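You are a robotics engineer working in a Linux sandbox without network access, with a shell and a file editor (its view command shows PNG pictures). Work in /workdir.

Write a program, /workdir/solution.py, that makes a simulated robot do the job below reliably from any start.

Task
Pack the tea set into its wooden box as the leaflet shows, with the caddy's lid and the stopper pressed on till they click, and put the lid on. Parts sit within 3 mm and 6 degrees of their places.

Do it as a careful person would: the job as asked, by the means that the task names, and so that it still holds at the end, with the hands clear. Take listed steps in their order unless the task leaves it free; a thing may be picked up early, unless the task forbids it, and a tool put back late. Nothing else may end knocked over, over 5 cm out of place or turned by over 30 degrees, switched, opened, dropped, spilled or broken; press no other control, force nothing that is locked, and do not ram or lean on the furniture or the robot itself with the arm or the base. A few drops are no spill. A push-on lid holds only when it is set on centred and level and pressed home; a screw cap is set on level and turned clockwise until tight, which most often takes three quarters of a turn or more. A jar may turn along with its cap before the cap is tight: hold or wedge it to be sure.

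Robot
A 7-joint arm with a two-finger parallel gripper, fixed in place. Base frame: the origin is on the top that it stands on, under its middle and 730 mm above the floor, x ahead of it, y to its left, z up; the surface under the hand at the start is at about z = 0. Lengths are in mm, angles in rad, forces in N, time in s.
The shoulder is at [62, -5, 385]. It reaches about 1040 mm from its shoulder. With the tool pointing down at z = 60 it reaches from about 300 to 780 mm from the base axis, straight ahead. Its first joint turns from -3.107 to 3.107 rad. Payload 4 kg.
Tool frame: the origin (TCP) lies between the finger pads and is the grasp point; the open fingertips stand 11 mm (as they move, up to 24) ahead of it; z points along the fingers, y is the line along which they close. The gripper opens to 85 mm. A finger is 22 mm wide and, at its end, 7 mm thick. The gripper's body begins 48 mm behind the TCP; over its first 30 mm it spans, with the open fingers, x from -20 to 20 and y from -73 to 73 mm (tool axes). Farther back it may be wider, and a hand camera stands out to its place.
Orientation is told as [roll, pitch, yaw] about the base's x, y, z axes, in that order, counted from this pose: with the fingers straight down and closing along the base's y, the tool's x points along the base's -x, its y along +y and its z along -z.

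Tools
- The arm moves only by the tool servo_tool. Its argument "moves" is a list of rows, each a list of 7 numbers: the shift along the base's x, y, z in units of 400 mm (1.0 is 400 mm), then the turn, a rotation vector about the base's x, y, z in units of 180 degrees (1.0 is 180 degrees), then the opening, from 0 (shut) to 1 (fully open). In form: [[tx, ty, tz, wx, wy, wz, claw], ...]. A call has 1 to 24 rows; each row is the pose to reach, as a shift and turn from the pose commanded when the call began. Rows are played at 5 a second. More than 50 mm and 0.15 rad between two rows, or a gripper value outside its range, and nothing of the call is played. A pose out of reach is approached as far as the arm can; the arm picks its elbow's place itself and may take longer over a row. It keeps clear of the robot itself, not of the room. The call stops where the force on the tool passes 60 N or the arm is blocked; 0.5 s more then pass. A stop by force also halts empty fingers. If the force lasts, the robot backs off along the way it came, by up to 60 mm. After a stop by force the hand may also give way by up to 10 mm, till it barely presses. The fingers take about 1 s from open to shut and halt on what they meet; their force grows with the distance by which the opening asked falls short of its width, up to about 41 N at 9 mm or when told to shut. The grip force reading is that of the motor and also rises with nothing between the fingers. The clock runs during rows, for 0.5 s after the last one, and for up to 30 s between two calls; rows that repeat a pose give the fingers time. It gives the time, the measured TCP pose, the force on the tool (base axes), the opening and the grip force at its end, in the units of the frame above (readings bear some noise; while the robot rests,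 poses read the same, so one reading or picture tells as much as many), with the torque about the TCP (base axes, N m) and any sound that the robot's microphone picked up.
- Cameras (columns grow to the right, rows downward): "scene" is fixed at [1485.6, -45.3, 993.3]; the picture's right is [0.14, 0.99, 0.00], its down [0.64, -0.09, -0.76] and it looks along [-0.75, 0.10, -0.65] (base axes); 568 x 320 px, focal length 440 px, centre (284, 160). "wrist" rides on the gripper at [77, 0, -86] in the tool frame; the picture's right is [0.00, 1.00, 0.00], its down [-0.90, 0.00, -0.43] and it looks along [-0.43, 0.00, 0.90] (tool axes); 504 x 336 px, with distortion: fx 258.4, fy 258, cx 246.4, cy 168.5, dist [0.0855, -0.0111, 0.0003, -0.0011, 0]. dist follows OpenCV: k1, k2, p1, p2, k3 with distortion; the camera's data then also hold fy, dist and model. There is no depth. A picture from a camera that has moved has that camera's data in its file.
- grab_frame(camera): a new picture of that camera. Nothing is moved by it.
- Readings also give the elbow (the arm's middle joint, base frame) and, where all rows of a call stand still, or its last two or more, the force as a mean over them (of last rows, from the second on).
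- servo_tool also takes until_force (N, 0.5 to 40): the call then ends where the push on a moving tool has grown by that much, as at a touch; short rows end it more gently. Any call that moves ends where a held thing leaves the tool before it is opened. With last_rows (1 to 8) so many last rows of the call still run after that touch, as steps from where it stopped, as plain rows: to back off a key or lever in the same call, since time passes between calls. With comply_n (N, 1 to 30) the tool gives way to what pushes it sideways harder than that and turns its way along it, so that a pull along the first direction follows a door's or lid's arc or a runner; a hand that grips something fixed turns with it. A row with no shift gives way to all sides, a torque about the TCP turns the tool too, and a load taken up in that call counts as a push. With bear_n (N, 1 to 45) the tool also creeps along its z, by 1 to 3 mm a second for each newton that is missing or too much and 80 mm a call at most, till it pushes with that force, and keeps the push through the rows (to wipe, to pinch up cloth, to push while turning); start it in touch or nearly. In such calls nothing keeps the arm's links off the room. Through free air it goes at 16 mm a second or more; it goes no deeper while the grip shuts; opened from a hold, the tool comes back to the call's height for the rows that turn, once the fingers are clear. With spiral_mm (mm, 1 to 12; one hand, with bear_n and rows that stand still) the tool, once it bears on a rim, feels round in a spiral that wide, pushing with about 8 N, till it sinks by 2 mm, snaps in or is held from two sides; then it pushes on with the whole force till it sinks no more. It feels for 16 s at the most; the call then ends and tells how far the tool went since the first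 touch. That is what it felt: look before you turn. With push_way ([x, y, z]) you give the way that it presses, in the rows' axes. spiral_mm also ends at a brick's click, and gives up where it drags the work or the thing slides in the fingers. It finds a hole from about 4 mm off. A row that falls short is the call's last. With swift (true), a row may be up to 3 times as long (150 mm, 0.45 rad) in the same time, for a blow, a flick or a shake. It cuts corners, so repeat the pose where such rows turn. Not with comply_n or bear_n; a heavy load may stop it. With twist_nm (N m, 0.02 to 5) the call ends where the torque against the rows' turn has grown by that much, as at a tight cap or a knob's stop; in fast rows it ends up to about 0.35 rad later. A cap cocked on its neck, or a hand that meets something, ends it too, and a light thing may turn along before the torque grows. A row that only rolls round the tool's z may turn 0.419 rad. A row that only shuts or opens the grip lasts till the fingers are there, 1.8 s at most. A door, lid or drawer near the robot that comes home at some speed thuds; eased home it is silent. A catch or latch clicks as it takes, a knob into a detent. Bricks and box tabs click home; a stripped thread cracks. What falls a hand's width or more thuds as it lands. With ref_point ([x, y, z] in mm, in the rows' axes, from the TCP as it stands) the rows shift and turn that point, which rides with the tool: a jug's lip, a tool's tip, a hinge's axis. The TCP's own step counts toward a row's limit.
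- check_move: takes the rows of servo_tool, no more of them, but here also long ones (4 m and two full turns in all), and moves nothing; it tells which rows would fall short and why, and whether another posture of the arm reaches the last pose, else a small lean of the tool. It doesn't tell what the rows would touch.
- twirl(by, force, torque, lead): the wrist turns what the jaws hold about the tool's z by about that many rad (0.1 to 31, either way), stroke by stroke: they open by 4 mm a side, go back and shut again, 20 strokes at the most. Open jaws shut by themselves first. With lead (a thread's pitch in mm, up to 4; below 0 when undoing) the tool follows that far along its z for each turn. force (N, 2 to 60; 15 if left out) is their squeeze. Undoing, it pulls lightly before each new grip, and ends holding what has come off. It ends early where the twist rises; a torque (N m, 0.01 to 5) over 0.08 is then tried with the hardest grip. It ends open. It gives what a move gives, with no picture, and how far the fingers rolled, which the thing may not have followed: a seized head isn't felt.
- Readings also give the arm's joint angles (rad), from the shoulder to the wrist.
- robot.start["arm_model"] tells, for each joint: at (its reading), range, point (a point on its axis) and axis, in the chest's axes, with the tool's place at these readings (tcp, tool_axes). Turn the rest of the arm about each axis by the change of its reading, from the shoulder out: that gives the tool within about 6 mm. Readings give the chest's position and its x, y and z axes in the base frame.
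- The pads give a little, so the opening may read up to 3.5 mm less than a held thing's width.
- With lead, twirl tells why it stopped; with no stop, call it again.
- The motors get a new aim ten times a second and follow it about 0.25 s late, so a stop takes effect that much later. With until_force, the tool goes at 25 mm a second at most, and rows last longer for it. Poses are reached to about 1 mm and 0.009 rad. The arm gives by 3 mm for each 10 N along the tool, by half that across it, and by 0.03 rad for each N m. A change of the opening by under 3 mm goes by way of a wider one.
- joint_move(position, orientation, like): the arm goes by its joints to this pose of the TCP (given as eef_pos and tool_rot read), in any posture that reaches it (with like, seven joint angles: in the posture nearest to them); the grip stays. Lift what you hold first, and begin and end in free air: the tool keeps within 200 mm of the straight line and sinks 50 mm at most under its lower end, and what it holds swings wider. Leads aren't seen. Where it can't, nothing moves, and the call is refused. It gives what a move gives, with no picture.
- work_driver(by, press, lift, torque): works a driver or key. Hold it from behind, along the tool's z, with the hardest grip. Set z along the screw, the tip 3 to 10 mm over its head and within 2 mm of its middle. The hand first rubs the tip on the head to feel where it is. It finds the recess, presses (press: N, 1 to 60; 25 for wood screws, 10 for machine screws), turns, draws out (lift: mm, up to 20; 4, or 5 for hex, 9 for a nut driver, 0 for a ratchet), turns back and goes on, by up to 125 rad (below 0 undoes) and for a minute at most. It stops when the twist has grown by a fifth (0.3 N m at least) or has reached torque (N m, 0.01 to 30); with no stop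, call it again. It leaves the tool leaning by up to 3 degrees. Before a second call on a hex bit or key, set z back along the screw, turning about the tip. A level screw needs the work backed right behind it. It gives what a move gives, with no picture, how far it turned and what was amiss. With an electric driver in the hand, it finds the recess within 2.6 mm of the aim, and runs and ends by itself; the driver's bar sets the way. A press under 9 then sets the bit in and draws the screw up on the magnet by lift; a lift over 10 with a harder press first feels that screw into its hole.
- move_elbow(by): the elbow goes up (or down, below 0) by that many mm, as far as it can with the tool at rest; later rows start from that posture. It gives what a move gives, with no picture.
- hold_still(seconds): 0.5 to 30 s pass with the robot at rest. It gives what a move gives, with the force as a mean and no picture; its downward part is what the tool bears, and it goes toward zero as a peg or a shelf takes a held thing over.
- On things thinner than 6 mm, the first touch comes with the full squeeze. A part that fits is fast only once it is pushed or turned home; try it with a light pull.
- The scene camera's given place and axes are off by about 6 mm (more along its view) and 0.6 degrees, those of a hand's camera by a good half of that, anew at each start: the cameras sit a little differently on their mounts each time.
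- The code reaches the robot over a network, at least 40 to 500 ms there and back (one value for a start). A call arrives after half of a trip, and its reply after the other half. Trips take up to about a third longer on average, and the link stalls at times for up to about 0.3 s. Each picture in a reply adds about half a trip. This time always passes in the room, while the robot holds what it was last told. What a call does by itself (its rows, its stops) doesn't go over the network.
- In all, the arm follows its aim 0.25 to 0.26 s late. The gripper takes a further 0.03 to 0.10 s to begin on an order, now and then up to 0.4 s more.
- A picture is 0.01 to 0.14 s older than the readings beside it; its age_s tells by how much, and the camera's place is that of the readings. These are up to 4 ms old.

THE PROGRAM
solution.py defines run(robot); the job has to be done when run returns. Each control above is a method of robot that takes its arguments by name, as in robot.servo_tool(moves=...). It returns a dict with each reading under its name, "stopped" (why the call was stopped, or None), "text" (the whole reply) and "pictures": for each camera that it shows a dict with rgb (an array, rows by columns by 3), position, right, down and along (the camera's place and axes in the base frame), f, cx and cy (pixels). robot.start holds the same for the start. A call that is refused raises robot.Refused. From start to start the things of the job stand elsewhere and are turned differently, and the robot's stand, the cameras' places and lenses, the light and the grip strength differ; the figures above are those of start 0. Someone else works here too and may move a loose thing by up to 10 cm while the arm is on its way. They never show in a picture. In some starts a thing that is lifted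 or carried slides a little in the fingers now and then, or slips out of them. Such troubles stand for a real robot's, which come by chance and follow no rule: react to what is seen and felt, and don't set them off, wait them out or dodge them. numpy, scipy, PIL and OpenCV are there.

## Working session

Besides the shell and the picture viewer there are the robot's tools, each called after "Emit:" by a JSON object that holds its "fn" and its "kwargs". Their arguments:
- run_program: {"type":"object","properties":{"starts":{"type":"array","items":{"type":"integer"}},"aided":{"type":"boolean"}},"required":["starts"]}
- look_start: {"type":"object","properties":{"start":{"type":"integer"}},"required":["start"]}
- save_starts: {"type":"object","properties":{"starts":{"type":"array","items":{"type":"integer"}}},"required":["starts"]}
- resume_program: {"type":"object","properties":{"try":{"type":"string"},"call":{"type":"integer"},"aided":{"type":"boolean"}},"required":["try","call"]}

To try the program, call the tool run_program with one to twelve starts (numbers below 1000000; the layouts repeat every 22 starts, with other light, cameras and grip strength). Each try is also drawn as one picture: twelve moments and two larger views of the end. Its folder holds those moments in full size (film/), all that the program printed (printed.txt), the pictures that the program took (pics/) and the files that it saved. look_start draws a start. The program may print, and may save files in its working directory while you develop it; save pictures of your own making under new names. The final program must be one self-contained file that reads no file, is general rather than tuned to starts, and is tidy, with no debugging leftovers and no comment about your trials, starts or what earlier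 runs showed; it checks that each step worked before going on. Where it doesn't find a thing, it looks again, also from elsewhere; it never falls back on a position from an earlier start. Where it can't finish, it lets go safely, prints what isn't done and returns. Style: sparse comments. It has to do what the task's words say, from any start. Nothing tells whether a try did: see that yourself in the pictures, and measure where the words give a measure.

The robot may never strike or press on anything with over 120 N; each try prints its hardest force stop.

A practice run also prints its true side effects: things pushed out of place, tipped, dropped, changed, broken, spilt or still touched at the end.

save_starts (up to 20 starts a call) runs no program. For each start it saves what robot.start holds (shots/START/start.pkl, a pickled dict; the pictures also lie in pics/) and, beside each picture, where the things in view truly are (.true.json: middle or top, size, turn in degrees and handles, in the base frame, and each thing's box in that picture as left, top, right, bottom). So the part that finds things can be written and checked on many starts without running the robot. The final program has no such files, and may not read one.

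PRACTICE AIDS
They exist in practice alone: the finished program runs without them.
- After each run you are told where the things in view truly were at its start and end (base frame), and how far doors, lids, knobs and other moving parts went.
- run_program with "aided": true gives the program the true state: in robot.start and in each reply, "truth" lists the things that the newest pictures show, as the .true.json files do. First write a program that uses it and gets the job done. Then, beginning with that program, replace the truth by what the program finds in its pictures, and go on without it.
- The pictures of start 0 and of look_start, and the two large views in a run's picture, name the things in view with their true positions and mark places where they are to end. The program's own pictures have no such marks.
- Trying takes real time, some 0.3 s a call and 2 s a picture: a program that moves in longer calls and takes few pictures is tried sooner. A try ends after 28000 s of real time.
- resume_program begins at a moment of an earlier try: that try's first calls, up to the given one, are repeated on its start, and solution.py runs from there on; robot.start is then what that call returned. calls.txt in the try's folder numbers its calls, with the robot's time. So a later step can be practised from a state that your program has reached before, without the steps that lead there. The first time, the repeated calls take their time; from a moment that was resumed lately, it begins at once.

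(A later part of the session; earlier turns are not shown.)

```bash
cd /workdir; cat src/c_view.py src/d_find.py
```

```text
# ---------------------------------------------------------------- the hand

MOUNT = shift(76.8, 0, -86.5) @ turn(y=np.radians(-25.5)) @ turn(z=PI / 2)
FULL_OPENING = 85.0


def tip_ahead(width):
    """How far the fingertips stand ahead of the TCP; they swing on 57.5 mm links."""
    return np.sqrt(57.5 ** 2 - (width / 2 - 5.7) ** 2) - 33.0


def finger_parts(width):
    """One finger as convex pieces, each a cloud of points in the tool frame."""
    pad, tip = width / 2, tip_ahead(width)
    swing = np.arcsin(37 / 57.5) - np.arcsin((pad - 5.7) / 57.5) - 0.119
    knuckle = (30.6 + 31.7 * np.cos(swing), -83.5 + 31.7 * np.sin(swing))
    inner, outer = (pad + 7.5, tip - 44.5), (pad + 25.5, tip - 51)

    def link(a, b, half_width, radius):
        rod = np.array([(0, *a), (0, *b)])
        rod = rod[0] + np.linspace(0, 1, 5)[:, None] * (rod[1] - rod[0])
        ring = circle(radius, 0, count=6)[:, [2, 0, 1]]
        return np.vstack([(rod[:, None] + ring + (x, 0, 0)).reshape(-1, 3) for x in (-half_width, half_width)])

    return [block_points((-11, pad, tip - 37.5), (11, pad + 7, tip), 7.5),
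            link((pad + 7.5, tip - 21), inner, 7.5, 6), link((pad + 8, tip - 33), outer, 7.5, 6),
            link(outer, knuckle, 13.5, 6), link(inner, (13.2, -77.5), 19.5, 6)]


def hand_points(width):
    finger = np.vstack(finger_parts(width))
    body = [block_points((-20, -43, -95), (20, 43, -62), 20), block_points((55, -15, -115), (93, 15, -81), 20),
            block_points((-55, -18, -128), (-20, 18, -83), 18), block_points((30, -48, -175), (78, 48, -135), 25)]
    body += [circle(42, z, count=12)[:, :3] for z in (-110, -140, -170, -200)]
    body += [circle(55, z, count=10)[:, :3] for z in (-240, -280, -320, -360)]
    return np.vstack([finger, finger * (1, -1, 1)] + body)


# ---------------------------------------------------------------- pictures

class View:
    """A picture with its camera. `error` is how the camera sits off its given place."""

    def __init__(self, picture, width=None, error=np.eye(4)):
        self.image = cv2.GaussianBlur(picture["rgb"].astype(np.float32), (0, 0), 0.6)
        self.roots = np.sqrt(self.image + 10)
        red, green, blue = cv2.split(np.log(self.image + 12))
        self.hues = cv2.merge([red - green, blue - green, (red + green + blue) / 3])
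        self.size = np.array(self.image.shape[1::-1])
        self.focal = np.array([picture["f"], picture.get("fy", picture["f"])])
        self.centre = np.array([picture["cx"], picture["cy"]])
        self.dist = np.array(picture.get("dist", np.zeros(5)), float)
        self.given = shift(*picture["position"])
        axes = np.column_stack([picture["right"], picture["down"], picture["along"]])
        self.given[:3, :3] = Rotation.from_matrix(axes).as_matrix()
        self.tool = self.given @ inverse(MOUNT)
        self.width = width
        self.correct(error)

    def correct(self, error):
        self.pose = self.given @ error
        self.eye = self.pose[:3, 3]
        self.clear = np.zeros(self.image.shape[:2], np.uint8)
        self.clear[4:-4, 4:-4] = 1
        if self.width is not None:
            for piece in finger_parts(self.width):
                for side in (-1, 1):
                    self.cover(apply(self.tool, piece * (1, side, 1)))

    def cover(self, points):
        """Marks what a convex thing hides."""
        local = (points - self.eye) @ self.pose[:3, :3]
        local[:, 2] = np.maximum(local[:, 2], 10)
        hull = cv2.convexHull(np.round(self.pixels(local)).astype(np.int32))
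        cv2.fillConvexPoly(self.clear, hull, 0)
        cv2.polylines(self.clear, [hull], True, 0, 7)

    def without(self, clouds):
        """The same picture with these things masked."""
        view = copy.copy(self)
        view.clear = self.clear.copy()
        for points in clouds:
            view.cover(points)
        return view

    def pixels(self, local):
        depth = np.maximum(local[..., 2], 1e-3)
        x, y = np.clip(local[..., 0] / depth, -1.8, 1.8), np.clip(local[..., 1] / depth, -1.8, 1.8)
        k1, k2, p1, p2, k3 = self.dist
        r2 = x * x + y * y
        gain = 1 + r2 * (k1 + r2 * (k2 + r2 * k3))
        return self.centre + self.focal * np.stack([x * gain + 2 * p1 * x * y + p2 * (r2 + 2 * x * x),
                                                    y * gain + 2 * p2 * x * y + p1 * (r2 + 2 * y * y)], -1)

    def project(self, points):
        return self.pixels((points - self.eye) @ self.pose[:3, :3])

    @staticmethod
    def sample(pixels, image):
        return cv2.remap(image, pixels.astype(np.float32), None, cv2.INTER_LINEAR)

    def shows(self, pixels):
        column, row = np.moveaxis(np.clip(np.round(pixels), 0, self.size - 1).astype(int), -1, 0)
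        return self.clear[row, column] > 0

    def share(self, shape, pose):
        """How much of the shape is in view."""
        return self.shows(self.project(apply(pose, shape.points))).mean()

    def outline(self, shape, pose):
        """The shape's edge points in view, with their pixels and the edges' normals there."""
        edges = shape.edges(apply(inverse(pose), self.eye))
        points = apply(pose, edges[:, :3])
        pixels = self.project(points)
        along = unit(self.project(points + 0.2 * edges[:, 3:] @ pose[:3, :3].T) - pixels)
        seen = self.shows(pixels)
        return points[seen], pixels[seen], along[seen, ::-1] * (1, -1)

    def nearest_edges(self, pixels, normals, reach):
        """For each pixel, how far along its normal the picture's edge lies, and how strong it is."""
        steps = np.arange(-reach - 1, reach + 1.01, 0.5)
        line = pixels[:, None] + steps[None, :, None] * normals[:, None]
        sideways = (normals[:, ::-1] * (1, -1))[:, None]
        colour = sum(self.sample(line + k * sideways, self.roots) for k in (-1, 0, 1)) / 3
        slope, steps = norm(colour[:, 2:] - colour[:, :-2]), steps[1:-1]
        peak = (slope[:, 1:-1] >= slope[:, :-2]) & (slope[:, 1:-1] > slope[:, 2:])
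        rows = np.arange(len(pixels))
        best = np.argmax(peak * slope[:, 1:-1] * np.exp(-0.7 * (steps[1:-1] / reach) ** 2), 1) + 1
        before, top, after = slope[rows, best - 1], slope[rows, best], slope[rows, best + 1]
        between = 0.25 * (before - after) / np.minimum(before - 2 * top + after, -1e-6)
        return steps[best] + np.clip(between, -0.5, 0.5), top * peak[rows, best - 1]


def edge_evidence(view, shape, pose, reach):
    """Offsets of the picture's edges from the shape's, their weights, and how motion changes them."""
    points, pixels, normals = view.outline(shape, pose)
    if not len(points):
        return points, np.zeros(0), np.zeros(0), np.zeros((0, 3))
    offsets, strength = view.nearest_edges(pixels, normals, reach)
    gradient = np.stack([((view.project(points + 0.1 * axis) - pixels) * normals).sum(1) * 10
                         for axis in np.eye(3)], 1)
    return points, offsets, np.clip((strength - 0.1) / 0.5, 0, 1), gradient


def robust_solve(jacobian, offsets, weights, scale, slack, moved):
    """Least squares that discounts outliers and keeps moved + step within about slack."""
    step = np.zeros(len(slack))
    for _ in range(5):
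        w = weights / (1 + ((offsets - jacobian @ step) / scale) ** 2) / 1.5
        step = np.linalg.solve((jacobian.T * w) @ jacobian + np.diag(slack ** -2.0),
                               (jacobian.T * w) @ offsets - moved / slack ** 2)
    return step


def fit(views, shape, pose, slack, axes=None, reaches=(5, 3.5, 2.5, 1.5, 1.5)):
    """Refines a pose. Slack is its uncertainty along and about the given axes (else level ones at its foot).

    Also gives the share of the outline that the pictures bear out.
    """
    axes = shift(*pose[:3, 3]) if axes is None else axes
    slack, moved, start = np.array(slack, float), np.zeros(6), inverse(axes) @ pose
    for reach in reaches:
        evidence = [edge_evidence(view, shape, pose, reach) for view in views]
        points, offsets, weights, gradient = (np.concatenate(column) for column in zip(*evidence))
        if len(points) < 8:
            return pose, 0.0
        gradient, lever = gradient @ axes[:3, :3], apply(inverse(axes), points) - moved[:3]
        jacobian = np.c_[gradient, np.cross(lever, gradient)]
        step = robust_solve(jacobian, offsets, weights, 0.3 * reach, slack, moved)
        moved = moved + step
        pose = axes @ nudged(np.eye(4), moved) @ start
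    return pose, float(np.mean(np.sqrt(weights) * (np.abs(offsets - jacobian @ step) < 1)))


def edge_scores(view, shape, poses):
    """For many poses of like aspect: how much of the outline lies on edges, and how much is in view."""
    edges = shape.edges(apply(inverse(poses[0]), view.eye))
    edges = edges[::len(edges) // 120 + 1]
    turned = poses[:, :3, :3].transpose(0, 2, 1)
    points = edges[:, :3] @ turned + poses[:, None, :3, 3]
    pixels = view.project(points)
    along = 1.5 * unit(view.project(points + 0.2 * edges[:, 3:] @ turned) - pixels)
    across, lengthwise = (norm(view.sample(pixels + way, view.roots) - view.sample(pixels - way, view.roots))
                          for way in (along[..., ::-1] * (1, -1), along))
    seen = view.shows(pixels)
    return (np.tanh(np.maximum(across - lengthwise, 0)) * seen).sum(1), seen.sum(1)


def seek(views, shape, pose, spans, slack, axes=None, spacing=1.5):
    """Like fit, but first tries all over a range of poses; spans are its half widths."""
    axes = shift(*pose[:3, 3]) if axes is None else axes
    lever = norm(apply(inverse(axes) @ pose, shape.points)).mean()
    sizes = spacing / np.array([1, 1, 1, lever, lever, lever])
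    counts = np.round(np.array(spans) / sizes)
    cells = np.stack(np.meshgrid(*[np.arange(-n, n + 1) for n in counts]), -1).reshape(-1, 6)
    cells = cells[np.argsort(norm(cells))]
    motions = np.tile(np.eye(4), (len(cells), 1, 1))
    motions[:, :3, :3] = Rotation.from_rotvec(cells[:, 3:] * sizes[3:]).as_matrix()
    motions[:, :3, 3] = cells[:, :3] * sizes[:3]
    poses = axes @ motions @ inverse(axes) @ pose
    met, seen = np.sum([edge_scores(view, shape, poses) for view in views], 0)
    scores = met / (seen + 0.2 * seen.max() + 1)
    found = [fit(views, shape, pose, slack, axes)]
    for _ in range(4):
        best = np.argmax(scores)
        other, support = fit(views, shape, poses[best], slack, axes @ motions[best])
        found.append((other, support - 0.05))
        scores[norm(cells - cells[best]) < 2.5] = -1
    return max(found, key=lambda result: result[1])


def calibrate(views, box):
    """Finds the box's pose together with the error of the camera's mount."""
    slack = np.array([20, 20, 0.2, 1e-4, 1e-4, 0.2, 4, 4, 4, 0.01, 0.01, 0.01])
    error, moved = inverse(views[0].given) @ views[0].pose, np.zeros(12)
    for reach in (9, 7, 5, 3.5, 2.5, 1.5, 1.5, 1.5):
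        rows = []
        for view in views:
            points, offsets, weights, gradient = edge_evidence(view, BOX, box, reach)
            axes = view.pose[:3, :3]
            rows.append(np.c_[offsets, weights, gradient, np.cross(points - box[:3, 3], gradient),
                              -gradient @ axes, -np.cross(points - view.eye, gradient) @ axes])
        rows = np.vstack(rows)
        step = robust_solve(rows[:, 2:], rows[:, 0], rows[:, 1], 0.3 * reach, slack, moved)
        box, error, moved = nudged(box, step), error @ nudged(np.eye(4), step[6:]), moved + step
        for view in views:
            view.correct(error)
    return box, error, float(np.mean((rows[:, 1] > 0) & (np.abs(rows[:, 0]) < 1)))


# ---------------------------------------------------------------- finding things

# Log ratios red/green and blue/green, and log brightness, all against the table's; then their spreads.
COLOURS = {
    "table": ((0, 0, 0), (0.07, 0.07, 0.5)), "salmon": ((0.52, -0.18, 0), (0.12, 0.1, 0.4)),
    "tea": ((-0.08, -0.6, 0), (0.14, 0.25, 0.5)), "black": ((0.22, 0.04, -1.2), (0.13, 0.1, 0.5)),
    "white": ((0.16, 0.1, 0.45), (0.08, 0.08, 0.3)), "green": ((-0.22, -0.12, -0.35), (0.11, 0.1, 0.45)),
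    "straw": ((0.28, -0.3, 0.2), (0.11, 0.14, 0.35)), "brown": ((0.6, -0.15, -1.3), (0.2, 0.15, 0.55)),
    "yellow": ((0.25, -0.8, 0.2), (0.13, 0.35, 0.4)), "purple": ((0.34, 0.42, -0.3), (0.12, 0.14, 0.6)),
    "pale": ((0.27, -0.1, 0.25), (0.08, 0.1, 0.35)), "wood": ((0.38, -0.2, 0.15), (0.12, 0.14, 0.35)),
    "red": ((0.9, 0.03, -0.5), (0.4, 0.13, 0.6)), "tines": ((0.3, -0.24, -0.45), (0.13, 0.12, 0.4)),
}


def table_hue(views):
    """The table is the greenest of the large surfaces."""
    seen = np.vstack([view.hues[view.clear > 0][::13] for view in views])
    seen = seen[(seen[:, 1] > -0.35) & (seen[:, 1] < 0.15) & (seen[:, 2] > 4.2)]
    return np.median(seen[np.abs(seen[:, 0] - np.percentile(seen[:, 0], 12)) < 0.05], axis=0)


def area(a, b=None, border=None, x=0.0, y=0.0):
    """Points on a disc or rectangle; with a border (from, to), on a band that far outside it."""
    reach = max(a, b or 0) + (border[1] if border else 0)
    points = np.stack(np.meshgrid(*[np.linspace(-reach, reach, int(reach) * 2 + 1)] * 2), -1).reshape(-1, 2)
    outside = norm(points) - a if b is None else (np.abs(points) - (a, b)).max(1)
    low, high = border or (-np.inf, 0)
    points = points[(outside >= low) & (outside <= high)]
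    return points[::len(points) // 6000 * 2 + 1] + (x, y)


def spot(colour, z, a, b=None, border=(6, 14), weight=1.0, **place):
    """A patch of colour that stands out from what is around it."""
    return [(colour, z, area(a, b, **place), weight), (colour, z, area(a, b, border, **place), -weight)]


def red_tray_marks(a, b):
    return spot("red", 10, a, b, weight=0.5) + [("red", 10, area(a, b, (-12, 0)), 0.5),
                                                ("table", 10, area(a, b, (-14, -2)), -0.5)]


# Each mark is a colour, a height over the foot, the points that it covers and a weight. The plainest things come first.
MARKS = {
    BOX: spot("purple", 16, 112, 77, (10, 40)) + [("wood", 134, area(112, 77, (0, 8)), 0.6),
                                                  ("wood", 134, area(112, 77, (14, 26)), -0.6)],
    LEAFLET: [("white", z, area(205, 8, y=0.59 * z - 99), 0.4) for z in (15, 130, 250)]
    + [("table", 5, area(211, 97, (4, 24)), 0.6), ("table", 5, area(211, 97, (-24, -4)), -0.6)],
    LID: spot("wood", 13, 118, 83) + [("wood", 27, area(12), -0.3)],
    TRAY: spot("pale", 17, 109, 74),
    UTENSIL_TRAY: red_tray_marks(*UTENSIL_TRAY.half),
    LID_TRAY: red_tray_marks(*LID_TRAY.half),
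    BOWL: spot("salmon", 43, 42, border=(14, 26)),
    CADDY: spot("tea", 41, 17),
    INCENSE: spot("yellow", 13, 17),
    GOURD: spot("green", 22, 18, border=(12, 20)),
    TUBE: spot("brown", 36, 17, border=(12, 20)),
    CADDY_LID: spot("black", 14, 23, border=(8, 15)),
    NAPKIN: spot("white", 47, 11, border=(12, 20)),
    SCOOP: spot("straw", 3, 78, 3, (4, 10)),
    WHISK: spot("straw", 83, 7, weight=0.5) + spot("tines", 18, 13, border=(10, 18), weight=0.7),
    STOPPER: spot("straw", 15, 7, border=(9, 17)),
}


class Chart:
    """Pictures laid onto level planes, where a colour stays in place only at its true height."""

    def __init__(self, views, table, centre, reach, cell):
        self.views, self.table, self.cell, self.level = views, table, cell, centre[2]
        self.size = int(reach / cell / 4 + 1) * 8
        self.corner = np.array(centre[:2]) - (self.size - 1) / 2 * cell
        knots = (np.arange(self.size // 8) * 8 + 3.5) * cell
        self.knots = np.stack(np.meshgrid(knots, knots), -1) + self.corner

    def layer(self, colour, z):
        """How much each cell looks like the colour, over the pictures that show it."""
        mean, spread = np.array(COLOURS[colour], np.float32)
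        mean, points = mean + self.table, np.dstack([self.knots, np.full(self.knots.shape[:2], self.level + z)])
        total = np.zeros((self.size, self.size, 2), np.float32)
        for view in self.views:
            likeness = np.exp(-0.5 * ((view.hues - mean) ** 2 @ spread ** -2))
            pixels = cv2.resize(view.project(points), (self.size, self.size))
            total += view.sample(pixels, np.dstack([likeness * view.clear, view.clear]).astype(np.float32))
        return total[..., 0] / (total[..., 1] + 0.4)

    def matches(self, shape, count):
        """The best (score, x, y, yaw) for the shape's marks."""
        marks = MARKS[shape]
        layers = {key: self.layer(*key) for key in {mark[:2] for mark in marks}}
        half = int(max(norm(mark[2]).max() for mark in marks) / self.cell) + 2
        bins = (np.arange(2 * half + 2) - half - 0.5) * self.cell
        yaws = [0.0] if shape.spins else np.radians(np.arange(0, 360 if shape is LEAFLET else 180, 4))
        scores, best_yaw = np.full((self.size, self.size), -9.0), np.zeros((self.size, self.size))
        for yaw in yaws:
            kernels = dict.fromkeys(layers, 0.0)
            for colour, z, points, weight in marks:
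                x, y = turn(z=yaw)[:2, :2] @ points.T
                kernels[colour, z] = kernels[colour, z] + np.histogram2d(y, x, (bins, bins))[0] * weight / len(x)
            score = sum(cv2.filter2D(layers[key], -1, kernels[key], borderType=cv2.BORDER_CONSTANT) for key in layers)
            best_yaw[score > scores] = yaw
            scores = np.maximum(scores, score)
        around = (int(2 * (shape.radius + 50) / self.cell),) * 2
        on_table = cv2.blur(sum(self.layer(colour, 0) for colour in ("table", "red", "purple")), around)
        scores *= np.clip(0.3 + 5 * on_table, 0, 1)
        found = []
        for _ in range(count):
            row, column = np.unravel_index(np.argmax(scores), scores.shape)
            found.append((scores[row, column], *(self.corner + self.cell * np.array([column, row])), best_yaw[row, column]))
            cv2.circle(scores, (int(column), int(row)), int(max(25, 0.6 * shape.radius) / self.cell), -9, -1)
        return found


def find(shape, views, table, centre, reach, rest):
    """The likeliest (merit, pose) of the shape around the centre, the best first; rest gives its foot's height."""
    chart = Chart(views, table, centre, reach, 6 if shape.radius > 90 else 3)
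    span = 18 if shape is LEAFLET else 6
    found = []
    for score, x, y, yaw in chart.matches(shape, 4):
        if score < 0.08 or np.hypot(x, y) > 1050:
            continue
        for flip in (0, PI) if shape in (BOX, TRAY, SCOOP, LEAFLET) else (0,):
            pose = shift(x, y, rest(shape, np.array([x, y, 0]))) @ turn(z=yaw + flip)
            nearest = sorted(views, key=lambda view: norm(view.eye - pose[:3, 3]) / (view.share(shape, pose) + 0.01))
            pose, support = seek(nearest[:4], shape, pose, (span, span, 0, 0, 0, 0 if shape.spins else 0.04),
                                 (5, 5, 0.5, 1e-3, 1e-3, 0.05), spacing=span / 3)
            found.append((score + support, pose))
    return sorted(found, key=lambda result: -result[0])


def stances(part, spot):
    """The ways in which a round part can rest at a spot: upright, on its side, or upside down."""
    return ([spot], [spot @ turn(z=yaw) @ part.lying for yaw in np.arange(18) * PI / 9],
            [spot @ shift(z=part.height) @ turn(y=PI)])
```

```bash
cd /workdir; cat src/f_plan.py src/g_look.py
```

```text
# ---------------------------------------------------------------- grips and routes

class Hold:
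    """Where the pads take a part: on a band of heights, no lower than floor, off its axis by offset."""

    def __init__(self, width, band, floor, tilts, liked, offset=0.0):
        self.width, self.band, self.floor, self.offset = width, band, floor, offset
        self.tilts, self.liked = np.radians(tilts), np.radians(liked)


HOLDS = {
    BOWL: Hold(4.0, (46, 62), 42, range(0, 36, 5), 10, offset=48.5),
    CADDY: Hold(52.0, (20, 31), 21, range(0, 36, 5), 15),
    CADDY_LID: Hold(52.0, (0, 12), 1.5, range(0, 36, 5), 10),
    NAPKIN: Hold(30.0, (20, 45), 26, range(15, 41, 5), 25),
    GOURD: Hold(32.0, (44, 52), 37, range(20, 46, 5), 30),
    STOPPER: Hold(19.0, (8, 20), 8.5, range(15, 46, 5), 25),
    TUBE: Hold(42.0, (20, 58), 36, range(20, 46, 5), 30),
    WHISK: Hold(18.0, (60, 85), 63, range(15, 41, 5), 25),
    INCENSE: Hold(40.0, (0, 12.5), 4.5, range(0, 36, 5), 10),
    TRAY: Hold(11.8, (3, 25), 9.5, range(0, 21, 5), 5),
    SCOOP: Hold(8.0, (0, 3), -4, range(0, 21, 5), 5),
    LID: Hold(27.6, (13, 29), 14.5, range(0, 21, 5), 0),
}
TURNING_TILTS = np.radians([-125, -120, -115, -90, -70, -35, -30, -25, 55, 60, 65, 90, 110, 145, 150, 155])
# The hand's pose at the part and at its goal, the part's pose there, and the room beside each pad.
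Grip = namedtuple("Grip", "merit start end goal gap")
NO_GRIP = Grip(-50.0, None, None, None, None)


def stance_of(pose):
    """0 for upright, 1 for lying, 2 for upside down."""
    return int(round(lean_of(pose) / (PI / 2)))


def grip_for(part, tilt, ways_up, spare):
    """The hand's pose on the part, as deep as it can be in each of the part's stances, less what is to spare."""
    hold = HOLDS[part]
    middle, floor = np.mean(hold.band), 1.5 if any(ways_up) else hold.floor
    side, depth = (grid.ravel() for grid in np.meshgrid(np.arange(-8, 8.1, 0.5), np.arange(1, 30, 0.5)))
    allowed = np.ones(len(side), bool)
    for stance in ways_up:
        height = apply(stances(part, np.eye(4))[stance][0], middle * UP)[2] if stance else middle
        slant = min(wrap(tilt + stance * PI / 2), wrap(tilt - stance * PI / 2), key=abs)
        allowed &= depth * np.cos(slant) + side * np.sin(slant) + 11 * abs(np.sin(slant)) <= height - floor - spare
        allowed &= np.radians(-36) < slant < np.radians(66)
    along = np.linspace(*hold.band, 12)[:, None] - middle
    inside = np.minimum(11 - np.abs(side + along * np.sin(tilt)), depth + along * np.cos(tilt))
    worth = np.where(allowed, np.clip(inside, 0, 3).mean(0) + 0.002 * depth - 0.01 * np.abs(side), 0)
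    best = np.argmax(worth)
    if worth[best] < 0.7:
        return None
    return shift(z=middle) @ hand(0, tilt) @ shift(-side[best], 0, depth[best] - tip_ahead(hold.width))


def dislike(start, gap, shunned):
    """The handicap of a grip for being like those that failed."""
    steps = [(step_between(start, other.start), other.gap) for other in shunned]
    return min(10, sum(7 if gap >= other_gap and step[2] > -1.5 else 2.5
                       for step, other_gap in steps if norm(step[3:]) < 0.4))


def spun(part, pose):
    """The poses that look alike, as far as the hand can make use of them."""
    if not part.spins or stance_of(pose) != 1:
        spins = np.radians(range(0, 360, 10)) if part.spins else [0.0]
        return [pose @ turn(z=spin) for spin in spins]
    level = shift(*pose[:3, 3]) @ turn(z=np.arctan2(pose[1, 2], pose[0, 2])) @ turn(y=lean_of(pose))
    return [level @ turn(z=spin + roll) for spin in (0, PI) for roll in (0, -0.28, 0.28)]


class Scene:
    """Where the things stand, and how much room they leave."""

    def __init__(self):
        self.poses = {STAND: np.eye(4)}
        self.packed = {}

    def put(self, shape, pose):
        """Notes a pose; what is packed goes along with the box."""
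        self.poses[shape] = pose
        if shape in self.packed:
            self.packed[shape] = inverse(self.poses[BOX]) @ pose
        if shape is BOX:
            self.poses.update({part: pose @ place for part, place in self.packed.items()})

    def over(self, shape, point):
        if shape not in self.poses:
            return False
        return bool((np.abs(apply(inverse(self.poses[shape]), point)[:2]) < shape.points.max(0)[:2]).all())

    def floor(self, point):
        return RED_TRAY_FLOOR * (self.over(UTENSIL_TRAY, point) or self.over(LID_TRAY, point))

    def rest(self, shape, point):
        """The height at which the thing would stand there."""
        if shape not in HOLDS:
            return 0.0
        if self.over(BOX, point):
            there = shape in self.poses and norm(self.poses[shape][:2, 3] - point[:2]) < 15
            return self.poses[shape][2, 3] if there else Box.LINING
        return self.floor(point) + SCOOP_RESTS * (shape is SCOOP and self.over(UTENSIL_TRAY, point))

    def clearance(self, points, without=(), enough=30.0):
        """The distance from the points to the nearest thing, the table and the trays' floors aside."""
        least = enough
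        for shape, pose in self.poses.items():
            if shape not in without:
                local = apply(inverse(pose), points)
                local = local[block_distance(local, shape.points.min(0), shape.points.max(0)) < least]
                if len(local):
                    least = min(least, shape.distance(local).min())
        return least

    def hidden(self, points, eye, without):
        rays = points[:, None] + np.arange(6, 300, 8)[:, None] * unit(eye - points)[:, None]
        return np.any([(shape.distance(apply(inverse(pose), rays)) < 1).any(1)
                       for shape, pose in self.poses.items() if shape not in without], axis=0)

    def merit(self, pose, points, without, enough):
        """How well the hand can come straight down to this pose: its room in mm, less a little for awkwardness."""
        reach = reach_margin(pose)
        placed = apply(pose, points)
        heights = placed[:, 2] - self.floor(pose[:3, 3])
        if reach < 2 or pose[2, 2] > -0.3 or heights.min() < 0.5 or heights[points[:, 2] < -70].min() < 17:
            return -50.0
        room = enough
        for height in (0, 12, 30, 55, 90):
            room = min(room, self.clearance(placed + height * UP, without, enough))
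            if room < -3:
                break
        joints = postures(pose)[0]
        awkward = max(0, 30 - reach) / 15 + 4 * max(0, 0.5 - wrist_room(joints)) + 0.2 * abs(joints[6] + joints[4])
        return min(room, 3 * room) - awkward - 2 * abs(pose[2, 1])

    def grips(self, part, goals, gap, spare, shunned):
        """For each tilt and side of the hand, the best way to take the part to one of the goals."""
        hold, source = HOLDS[part], self.poses[part]
        ways_up = {stance_of(source), stance_of(goals[0])}
        taking, leaving = hand_points(hold.width + 2 * gap), hand_points(hold.width + 5)
        if part.spins:
            sides = [shift(y=y) for y in {-hold.offset, hold.offset}]
        else:
            sides = [turn(z=spin) for spin in np.arange(0, 2 * PI, PI / 2 if part is LID else PI)]
        for tilt in TURNING_TILTS if any(ways_up) else hold.tilts:
            grip = grip_for(part, tilt, ways_up, spare)
            for side in sides if grip is not None else ():
                starts = [pose @ side @ grip for pose in spun(part, source)]
                here = [self.merit(start, taking, (part,), 12.0) - 2 - dislike(start, gap, shunned) for start in starts]
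                if max(here) > -12:
                    ends = [(pose @ side @ grip, goal) for goal in goals for pose in spun(part, goal)]
                    there = [self.merit(end, leaving, (part,), 8.0) for end, _ in ends]
                    merit = min(max(here), max(there)) + 0.1 * (max(here) + max(there))
                    merit -= 0 if any(ways_up) else 6 * abs(tilt - hold.liked)
                    yield Grip(merit, starts[np.argmax(here)], *ends[np.argmax(there)], gap)

    def choose_grip(self, part, goals, shunned=()):
        """The best grip; in tight places the fingers open less and stay higher."""
        best = NO_GRIP
        for handicap, (gap, spare) in enumerate(((7, 0), (4, 0), (4, 2.5), (3, 4), (3, 4.8), (3, 5.6))):
            for grip in self.grips(part, goals, gap, spare, shunned):
                if grip.merit - 0.7 * handicap > best.merit:
                    best = grip._replace(merit=grip.merit - 0.7 * handicap)
            if best.merit > 0:
                break
        return best

    def open_spots(self, part):
        """The places on the utensil tray with the most room around them, within easy reach."""
        spots = apply(self.poses[UTENSIL_TRAY], block_points((-90, -120, RED_TRAY_FLOOR), (90, 80, RED_TRAY_FLOOR), 30))
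        room = [self.clearance(spot + np.outer((15, 50, 100), UP), (part, UTENSIL_TRAY), 120)
                - abs(norm(spot[:2] - SHOULDER[:2]) - 520) / 4 - 5 * (45 - self.clearance(spot[None], (part,), 45))
                for spot in spots]
        return [shift(*spots[i]) for i in np.argsort(room)[-3:]]

    def handy_lies(self, part, spots):
        """Those ways for a part to lie at the spots from which the hand can best stand it up."""
        points = hand_points(HOLDS[part].width + 14)
        grips = [grip for grip in (grip_for(part, tilt, {0, 1}, 0) for tilt in TURNING_TILTS) if grip is not None]
        lies = []
        for spot in spots:
            poses = stances(part, spot)[1]
            merits = np.array([max(self.merit(other @ grip, points, (part,), 12.0)
                                   for grip in grips for other in spun(part, pose)[::3]) for pose in poses])
            lies += zip(np.min([np.roll(merits, k) for k in (-1, 0, 1)], 0), poses)
        lies.sort(key=lambda lie: -lie[0])
        return [pose for merit, pose in lies[:12] if merit > lies[0][0] - 2]

    def vantages(self, target, distance, count, points, without, close=False, headings=range(-90, 91, 30)):
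        """Poses of the hand that show the target from unlike sides, none behind another thing; close ones slant."""
        lowest, steepness, spread = (50, 0.8, 1.2) if close else (Box.RIM + 25, 1.0, 0.5)
        choices = []
        for heading in np.radians(headings):
            for tilt in (-0.2, 0.0, 0.2, 0.45, 0.8, 1.05):
                pose = aimed_at(target, distance, bearing_of(target) + heading, tilt)
                sight, joints = (pose @ MOUNT)[:3, 2], postures(pose)[0]
                if (pose[2, 3] > lowest and reach_margin(pose) > 10 and wrist_room(joints) > 0.2
                        and self.clearance(apply(pose, points)) > 20):
                    room = self.clearance(target - np.arange(30, distance, 6)[:, None] * sight, without, 16)
                    awkward = 0.1 * abs(heading) + 2 * max(0, joints[0] - 1.1)
                    choices.append((pose, sight, room / 10 - 3 * abs(sight[2] + steepness) - awkward))
        if len(choices) < 2 * count and distance < 600:
            return self.vantages(target, distance + 30, count, points, without, close, headings)
        chosen = []

        def worth(choice):
            apart = [min(spread, norm(choice[1] - other[1])) for other in chosen] or [0]
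            return choice[2] + 3 * min(apart) + max(apart)

        while choices and len(chosen) < count:
            chosen.append(max(choices, key=worth))
        return [pose for pose, _, _ in chosen]

    def room_along(self, path, points):
        return min(self.clearance(apply(pose, points)) for pose in path)

    def way_up(self, pose, height, points):
        """A path up to the height: straight if it can, else out from under what overhangs."""
        ways = []
        wanted = min(12.0, self.clearance(apply(pose, points))) - 1
        asides = [(0, 0)] + [(far * np.cos(a), far * np.sin(a)) for far in (40, 80) for a in np.arange(8) * PI / 4]
        for aside in asides:
            for first in (22.0, 0.0):
                low = raised(pose, min(first, height - pose[2, 3]))
                out = shift(*aside) @ low
                path = straight(pose, low) + straight(low, out) + straight(out, raised(out, height - out[2, 3]))
                path = [within_reach(p, min(6.0, reach_margin(pose))) for p in path]
                ways.append((self.room_along(path, points), path))
                if ways[-1][0] >= (wanted if any(aside) else min(wanted, 2.0)):
                    return path
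        return max(ways, key=lambda way: way[0] - 0.5 * len(way[1]))[1]

    def routes(self, start, end, joints, points):
        """Paths over everything from start to end, the likelier sense of turning first."""
        twist = joints[0] + joints[4] + joints[6] + joints[2] * np.cos(joints[1])
        begin = twist + wrap(heading_of(start) - twist)
        bearing = bearing_of(wrist_of(end))
        spin = bearing + wrap(heading_of(end) - bearing) - begin
        hanging = max(pose[2, 3] - apply(pose, points)[:, 2].min() for pose in (start, end))
        lowest = max(min(start[2, 3], end[2, 3]), Box.RIM + 12 + hanging)
        for spin in (spin, spin - 2 * PI * np.sign(spin)):
            for height in np.arange(lowest, 520, 30) if abs(spin) < 5.5 else ():
                tops = [within_reach(raised(p, max(0, height - p[2, 3])), min(6.0, reach_margin(p)))
                        for p in (start, end)]
                if self.room_along(swing(*tops, spin), points) < 18:
                    continue
                up, down = (self.way_up(p, top[2, 3], points) for p, top in zip((start, end), tops))
                across = swing(up[-1], down[-1], spin)
                if self.room_along(across, points) >= 18:
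                    yield up + across + down[-2::-1] + [end]
                    break


# ---------------------------------------------------------------- looking about

STANDING = (3, 3, 0.01, 1e-3, 1e-3, 0.05)
LEANING = (4, 4, 5, 0.1, 0.1, 0.05)
# Rings of pictures round the base: how far out they aim, the hand's tilt, the camera's distance, the bearings.
SWEEPS = [[(330, 0.3, 460, range(-112, 81, 32)), (660, 0.55, 460, range(80, -101, -20))],
          [(280, 0.5, 540, range(-96, 81, 32)), (520, 0.1, 470, range(70, -111, -20)),
           (780, 0.8, 460, range(-90, 71, 20))]]


def loosened(views, shape, pose, support):
    """The pose with its support, or one at another height or lean if the pictures clearly prefer that."""
    other, better = seek(views, shape, pose, (3, 3, 9, 0, 0, 0), LEANING, spacing=2.0)
    other, better = max((other, better), fit(views, shape, pose, LEANING, reaches=(8, 6, 4, 2.5, 1.5, 1.5)),
                        key=lambda result: result[1])
    log("  loosened", shape.name, pose[:3, 3], support, other[:3, 3], np.degrees(lean_of(other)), better)
    return (other, better) if better > support + 0.12 else (pose, support)


def log(*words):
    pass


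class Lookout:
    """Moves the hand about and keeps the scene up to date with what its camera sees."""

    def __init__(self, robot):
        self.arm = Arm(robot)
        self.scene = Scene()
        self.poses = self.scene.poses
        self.held = self.in_hand = self.table = None
        self.sweeps = 0

    def load(self):
        """The points of the hand and of what it holds, in the tool frame."""
        points = hand_points(max(self.arm.width, self.arm.opening))
        return np.vstack([points, apply(self.in_hand, self.held.points)]) if self.held else points

    def rise(self, height):
        self.arm.follow(self.scene.way_up(self.arm.aim, max(height, self.arm.aim[2, 3]), self.load()), slowest=4)

    def travel(self, goal):
        arm, points = self.arm, self.load()
        for path in self.scene.routes(arm.aim, goal, arm.reading["joint angles"], points):
            if arm.can_follow(path):
                if arm.cruise(path):
                    return
                break
        log("by joints")
        self.rise(400)
        down = self.scene.way_up(goal, max(400, goal[2, 3]), points)
        if not arm.move_by_joints(down[-1]):
            raise Trouble("the arm finds no way there")
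        arm.follow(down[::-1] + [goal])

    def unfold(self):
        """Brings the arm, high over the table, into the posture that the routes count on."""
        self.rise(390)
        bearing = np.clip(bearing_of(self.arm.aim[:3, 3]), -1.3, 1.3)
        self.arm.move_by_joints(shift(SHOULDER[0]) @ turn(z=bearing) @ shift(480, 0, 390) @ hand(0, 0.3))

    def masked(self, view):
        return view.without([apply(view.tool @ self.in_hand, self.held.points)] if self.held else [])

    def views_from(self, poses):
        """Pictures from those of the poses that the hand gets to."""
        views = []
        for pose in poses:
            try:
                self.travel(pose)
            except Trouble:
                if self.held:
                    raise
                continue
            if not self.held and self.arm.opening < FULL_OPENING and pose[2, 3] > Box.RIM:
                self.arm.set_opening(FULL_OPENING)
            views.append(self.masked(self.arm.look()))
        if not views:
            raise Trouble("the hand gets to no place to look from")
        return views

    def views_of(self, shape, count=2, close=False):
        pose = self.poses[shape]
        target = apply(pose, 0.6 * shape.height * UP)
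        distance = 150 if close else 220 + shape.radius * 0.7
        points = self.load() if self.held else hand_points(FULL_OPENING)
        return self.views_from(self.scene.vantages(target, distance, count, points, (shape,), close))

    def survey(self):
        """Looks over the whole table for the things whose places are not known."""
        poses = [within_reach(aimed_at(apply(shift(SHOULDER[0]) @ turn(z=bearing), np.array([out, 0, 0])),
                                       distance, bearing, tilt), 15)
                 for out, tilt, distance, bearings in SWEEPS[self.sweeps % 2] for bearing in np.radians(bearings)]
        views = self.views_from(poses)
        self.sweeps += 1
        if self.table is None:
            self.table = table_hue(views)
        for shape in MARKS:
            if shape not in self.poses:
                level = 0.0 if shape not in HOLDS else 2 + SCOOP_RESTS * (shape is SCOOP)
                pose = self.recognise(shape, views, np.array([350, 0, level]), 950)
                if pose is not None and shape is BOX and self.sweeps == 1:
                    pose, self.arm.camera_error, _ = calibrate(views, pose)
                if pose is not None:
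                    self.scene.put(shape, pose)
            if shape in self.poses and not isinstance(shape, RedTray):
                views = [view.without([apply(self.poses[shape], shape.points)]) for view in views]
        if SCOOP in self.poses and UTENSIL_TRAY in self.poses:
            if apply(inverse(self.poses[UTENSIL_TRAY]), self.poses[SCOOP][:3, 3])[1] < 0:
                self.poses[UTENSIL_TRAY] = self.poses[UTENSIL_TRAY] @ turn(z=PI)
        for part in HOLDS:
            self.lay_flat(part)

    def lay_flat(self, part):
        """Puts a part that is noted as upright at the height of what it stands on."""
        pose = self.poses.get(part)
        if pose is not None and lean_of(pose) < 0.01:
            self.poses[part] = raised(pose, self.scene.rest(part, pose[:3, 3]) - pose[2, 3])

    def recognise(self, shape, views, centre, reach, least=0.75):
        """The pose of the shape near the centre, where no other thing stands; None if it is not seen."""
        found = find(shape, views, self.table, centre, reach, self.scene.rest)
        log("  find", shape.name, [(round(m, 2), *p[:2, 3].round().tolist()) for m, p in found[:3]])
        for merit, pose in found:
            if merit < {LEAFLET: 0.95, LID_TRAY: 0.55}.get(shape, least):
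                break
            if isinstance(shape, RedTray):
                free = not self.scene.floor(pose[:3, 3]) or self.scene.over(shape, pose[:3, 3])
            else:
                core = apply(pose, shape.points * 0.5 + (0, 0, shape.height / 4))
                free = (shape is BOX or norm(pose[:2, 3] - centre[:2]) < 15
                        or self.scene.clearance(core, (shape, UTENSIL_TRAY, LID_TRAY, STAND)) > 0)
            turned = shape is BOX and self.scene.packed and abs(wrap(yaw_of(pose) - self.box_yaw())) > PI / 2
            if free and not turned:
                return pose
        return None

    def box_yaw(self):
        part, place = next(iter(self.scene.packed.items()))
        return yaw_of(self.poses[part] @ inverse(place))

    def locate(self, shape):
        """Finds the thing near where it was last or, failing that, anywhere; gives close views of it."""
        for attempt in range(7):
            if shape not in self.poses:
                self.survey()
                continue
            self.lay_flat(shape)
            last = self.poses[shape]
            views = self.views_of(shape, 2 + attempt % 2)
            least = 0.45 if shape in HOLDS and self.scene.over(BOX, last[:3, 3]) else 0.65
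            if self.track(shape, views, least=least) < least:
                centre = np.append(last[:2, 3], self.scene.rest(shape, last[:3, 3]))
                pose = self.recognise(shape, views, centre, 130 + shape.radius, 0.45 if shape.spins else 0.75)
                if pose is None:
                    del self.poses[shape]
                    continue
                self.scene.put(shape, pose)
            if norm(self.poses[shape][:2, 3] - last[:2, 3]) < 30:
                if self.sharpen(shape, views):
                    return views
                if attempt % 3 == 2:
                    del self.poses[shape]
        raise Trouble(f"the {shape.name} is nowhere to be seen")

    def sharpen(self, shape, views):
        """Works out how the thing stands; tells whether the pictures bear it out."""
        if shape not in HOLDS:
            return self.track(shape, views) > 0.4
        pose, support = fit(views, shape, self.poses[shape], STANDING)
        self.keep(views, shape, pose, "locate")
        if shape is not STOPPER:
            pose, support = loosened(views, shape, pose, support)
        if shape.spins and (shape is STOPPER or support < 0.55):
            self.scene.put(shape, pose)
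            pose, support = self.examine(shape)
        if support > 0.45:
            self.scene.put(shape, pose)
        return support > 0.45

    def examine(self, part):
        """Tells from slanting views which way up a round part is."""
        views = self.views_of(part, 3, close=True)
        point = apply(self.poses[part], part.height / 2 * UP)
        span = 0.35 * part.height
        best = [max((seek(views, part, pose, (span, span, 0, 0, 0, 0.15 * (stance_of(pose) == 1)),
                          (3, 3, 0.3, 0.01, 0.01, 0.15), shift(*point[:2]), spacing=2.5)
                     for pose in poses), key=lambda result: result[1])
                for poses in stances(part, shift(*point[:2], self.scene.rest(part, point)))]
        log("  stances", [round(b[1], 2) for b in best])
        best = [loosened(views, part, pose, support) for pose, support in best]
        best = max(best, key=lambda result: result[1] + 0.05 * (stance_of(result[0]) == 0))
        self.keep(views, part, best[0], "stance")
        return best

    def unpacked(self, shape, view):
        """The view with what is packed in the box or the inner tray masked."""
        return view.without([apply(self.poses[part], part.points) for part in self.scene.packed
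                             if shape in (BOX, TRAY) and self.poses[part][2, 3] > self.poses[shape][2, 3] + 1])

    def track(self, shape, views, span=6, least=0.4):
        """Corrects a pose that may be a little off, if the pictures bear it out; tells how well they do."""
        pose, views = self.poses[shape], [self.unpacked(shape, view) for view in views]
        new, support = seek(views, shape, pose, (span, span, 0, 0, 0, 0), STANDING)
        log("  track", shape.name, step_between(pose, new)[[0, 1, 2, 5]] * (1, 1, 1, 57.3), support)
        self.keep(views, shape, new, "track")
        if support >= least:
            self.scene.put(shape, new)
        return support

    def missing(self, views, point, without):
        """The loose things near the point that the pictures should show and do not."""
        gone = []
        for shape, pose in list(self.poses.items()):
            if shape is STAND or shape in without or shape in self.scene.packed:
                continue
            if shape.distance(apply(inverse(pose), point)) > 170 or max(v.share(shape, pose) for v in views) < 0.35:
                continue
            pose, _ = fit(views, shape, pose, STANDING)
            borne = []
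            for view in views:
                points, offsets, weights, _ = edge_evidence(view, shape, pose, 2.0)
                if len(points):
                    shown = ~self.scene.hidden(points, view.eye, (shape,))
                    borne += list(((weights > 0) & (np.abs(offsets) < 1.2))[shown])
            log("    near", shape.name, len(borne), np.mean(borne or [0]), step_between(self.poses[shape], pose)[:2])
            if len(borne) >= 30 and np.mean(borne) < 0.4:
                gone.append(shape)
            elif len(borne) >= 60 and np.mean(borne) > 0.7 and len(views) > 1 and shape.spins:
                self.scene.put(shape, pose)
        return gone

    def calibrate(self):
        """Finds how the camera sits on the hand, from the box's known shape."""
        for _ in range(3):
            views = self.locate(BOX)
            target = self.poses[BOX][:3, 3] + 70 * UP
            for headings in ((-105, -90, -75), (75, 90, 105)):
                views += self.views_from(self.scene.vantages(target, 270, 1, self.load(), (BOX,), headings=headings))
            box, error, support = calibrate(views, self.poses[BOX])
            log("calibrated", error[:3, 3], np.degrees(rotvec(error)), support)
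            if support > 0.85:
                self.scene.put(BOX, box)
                self.arm.camera_error = error
                return

    def keep(self, *what):
        pass
```

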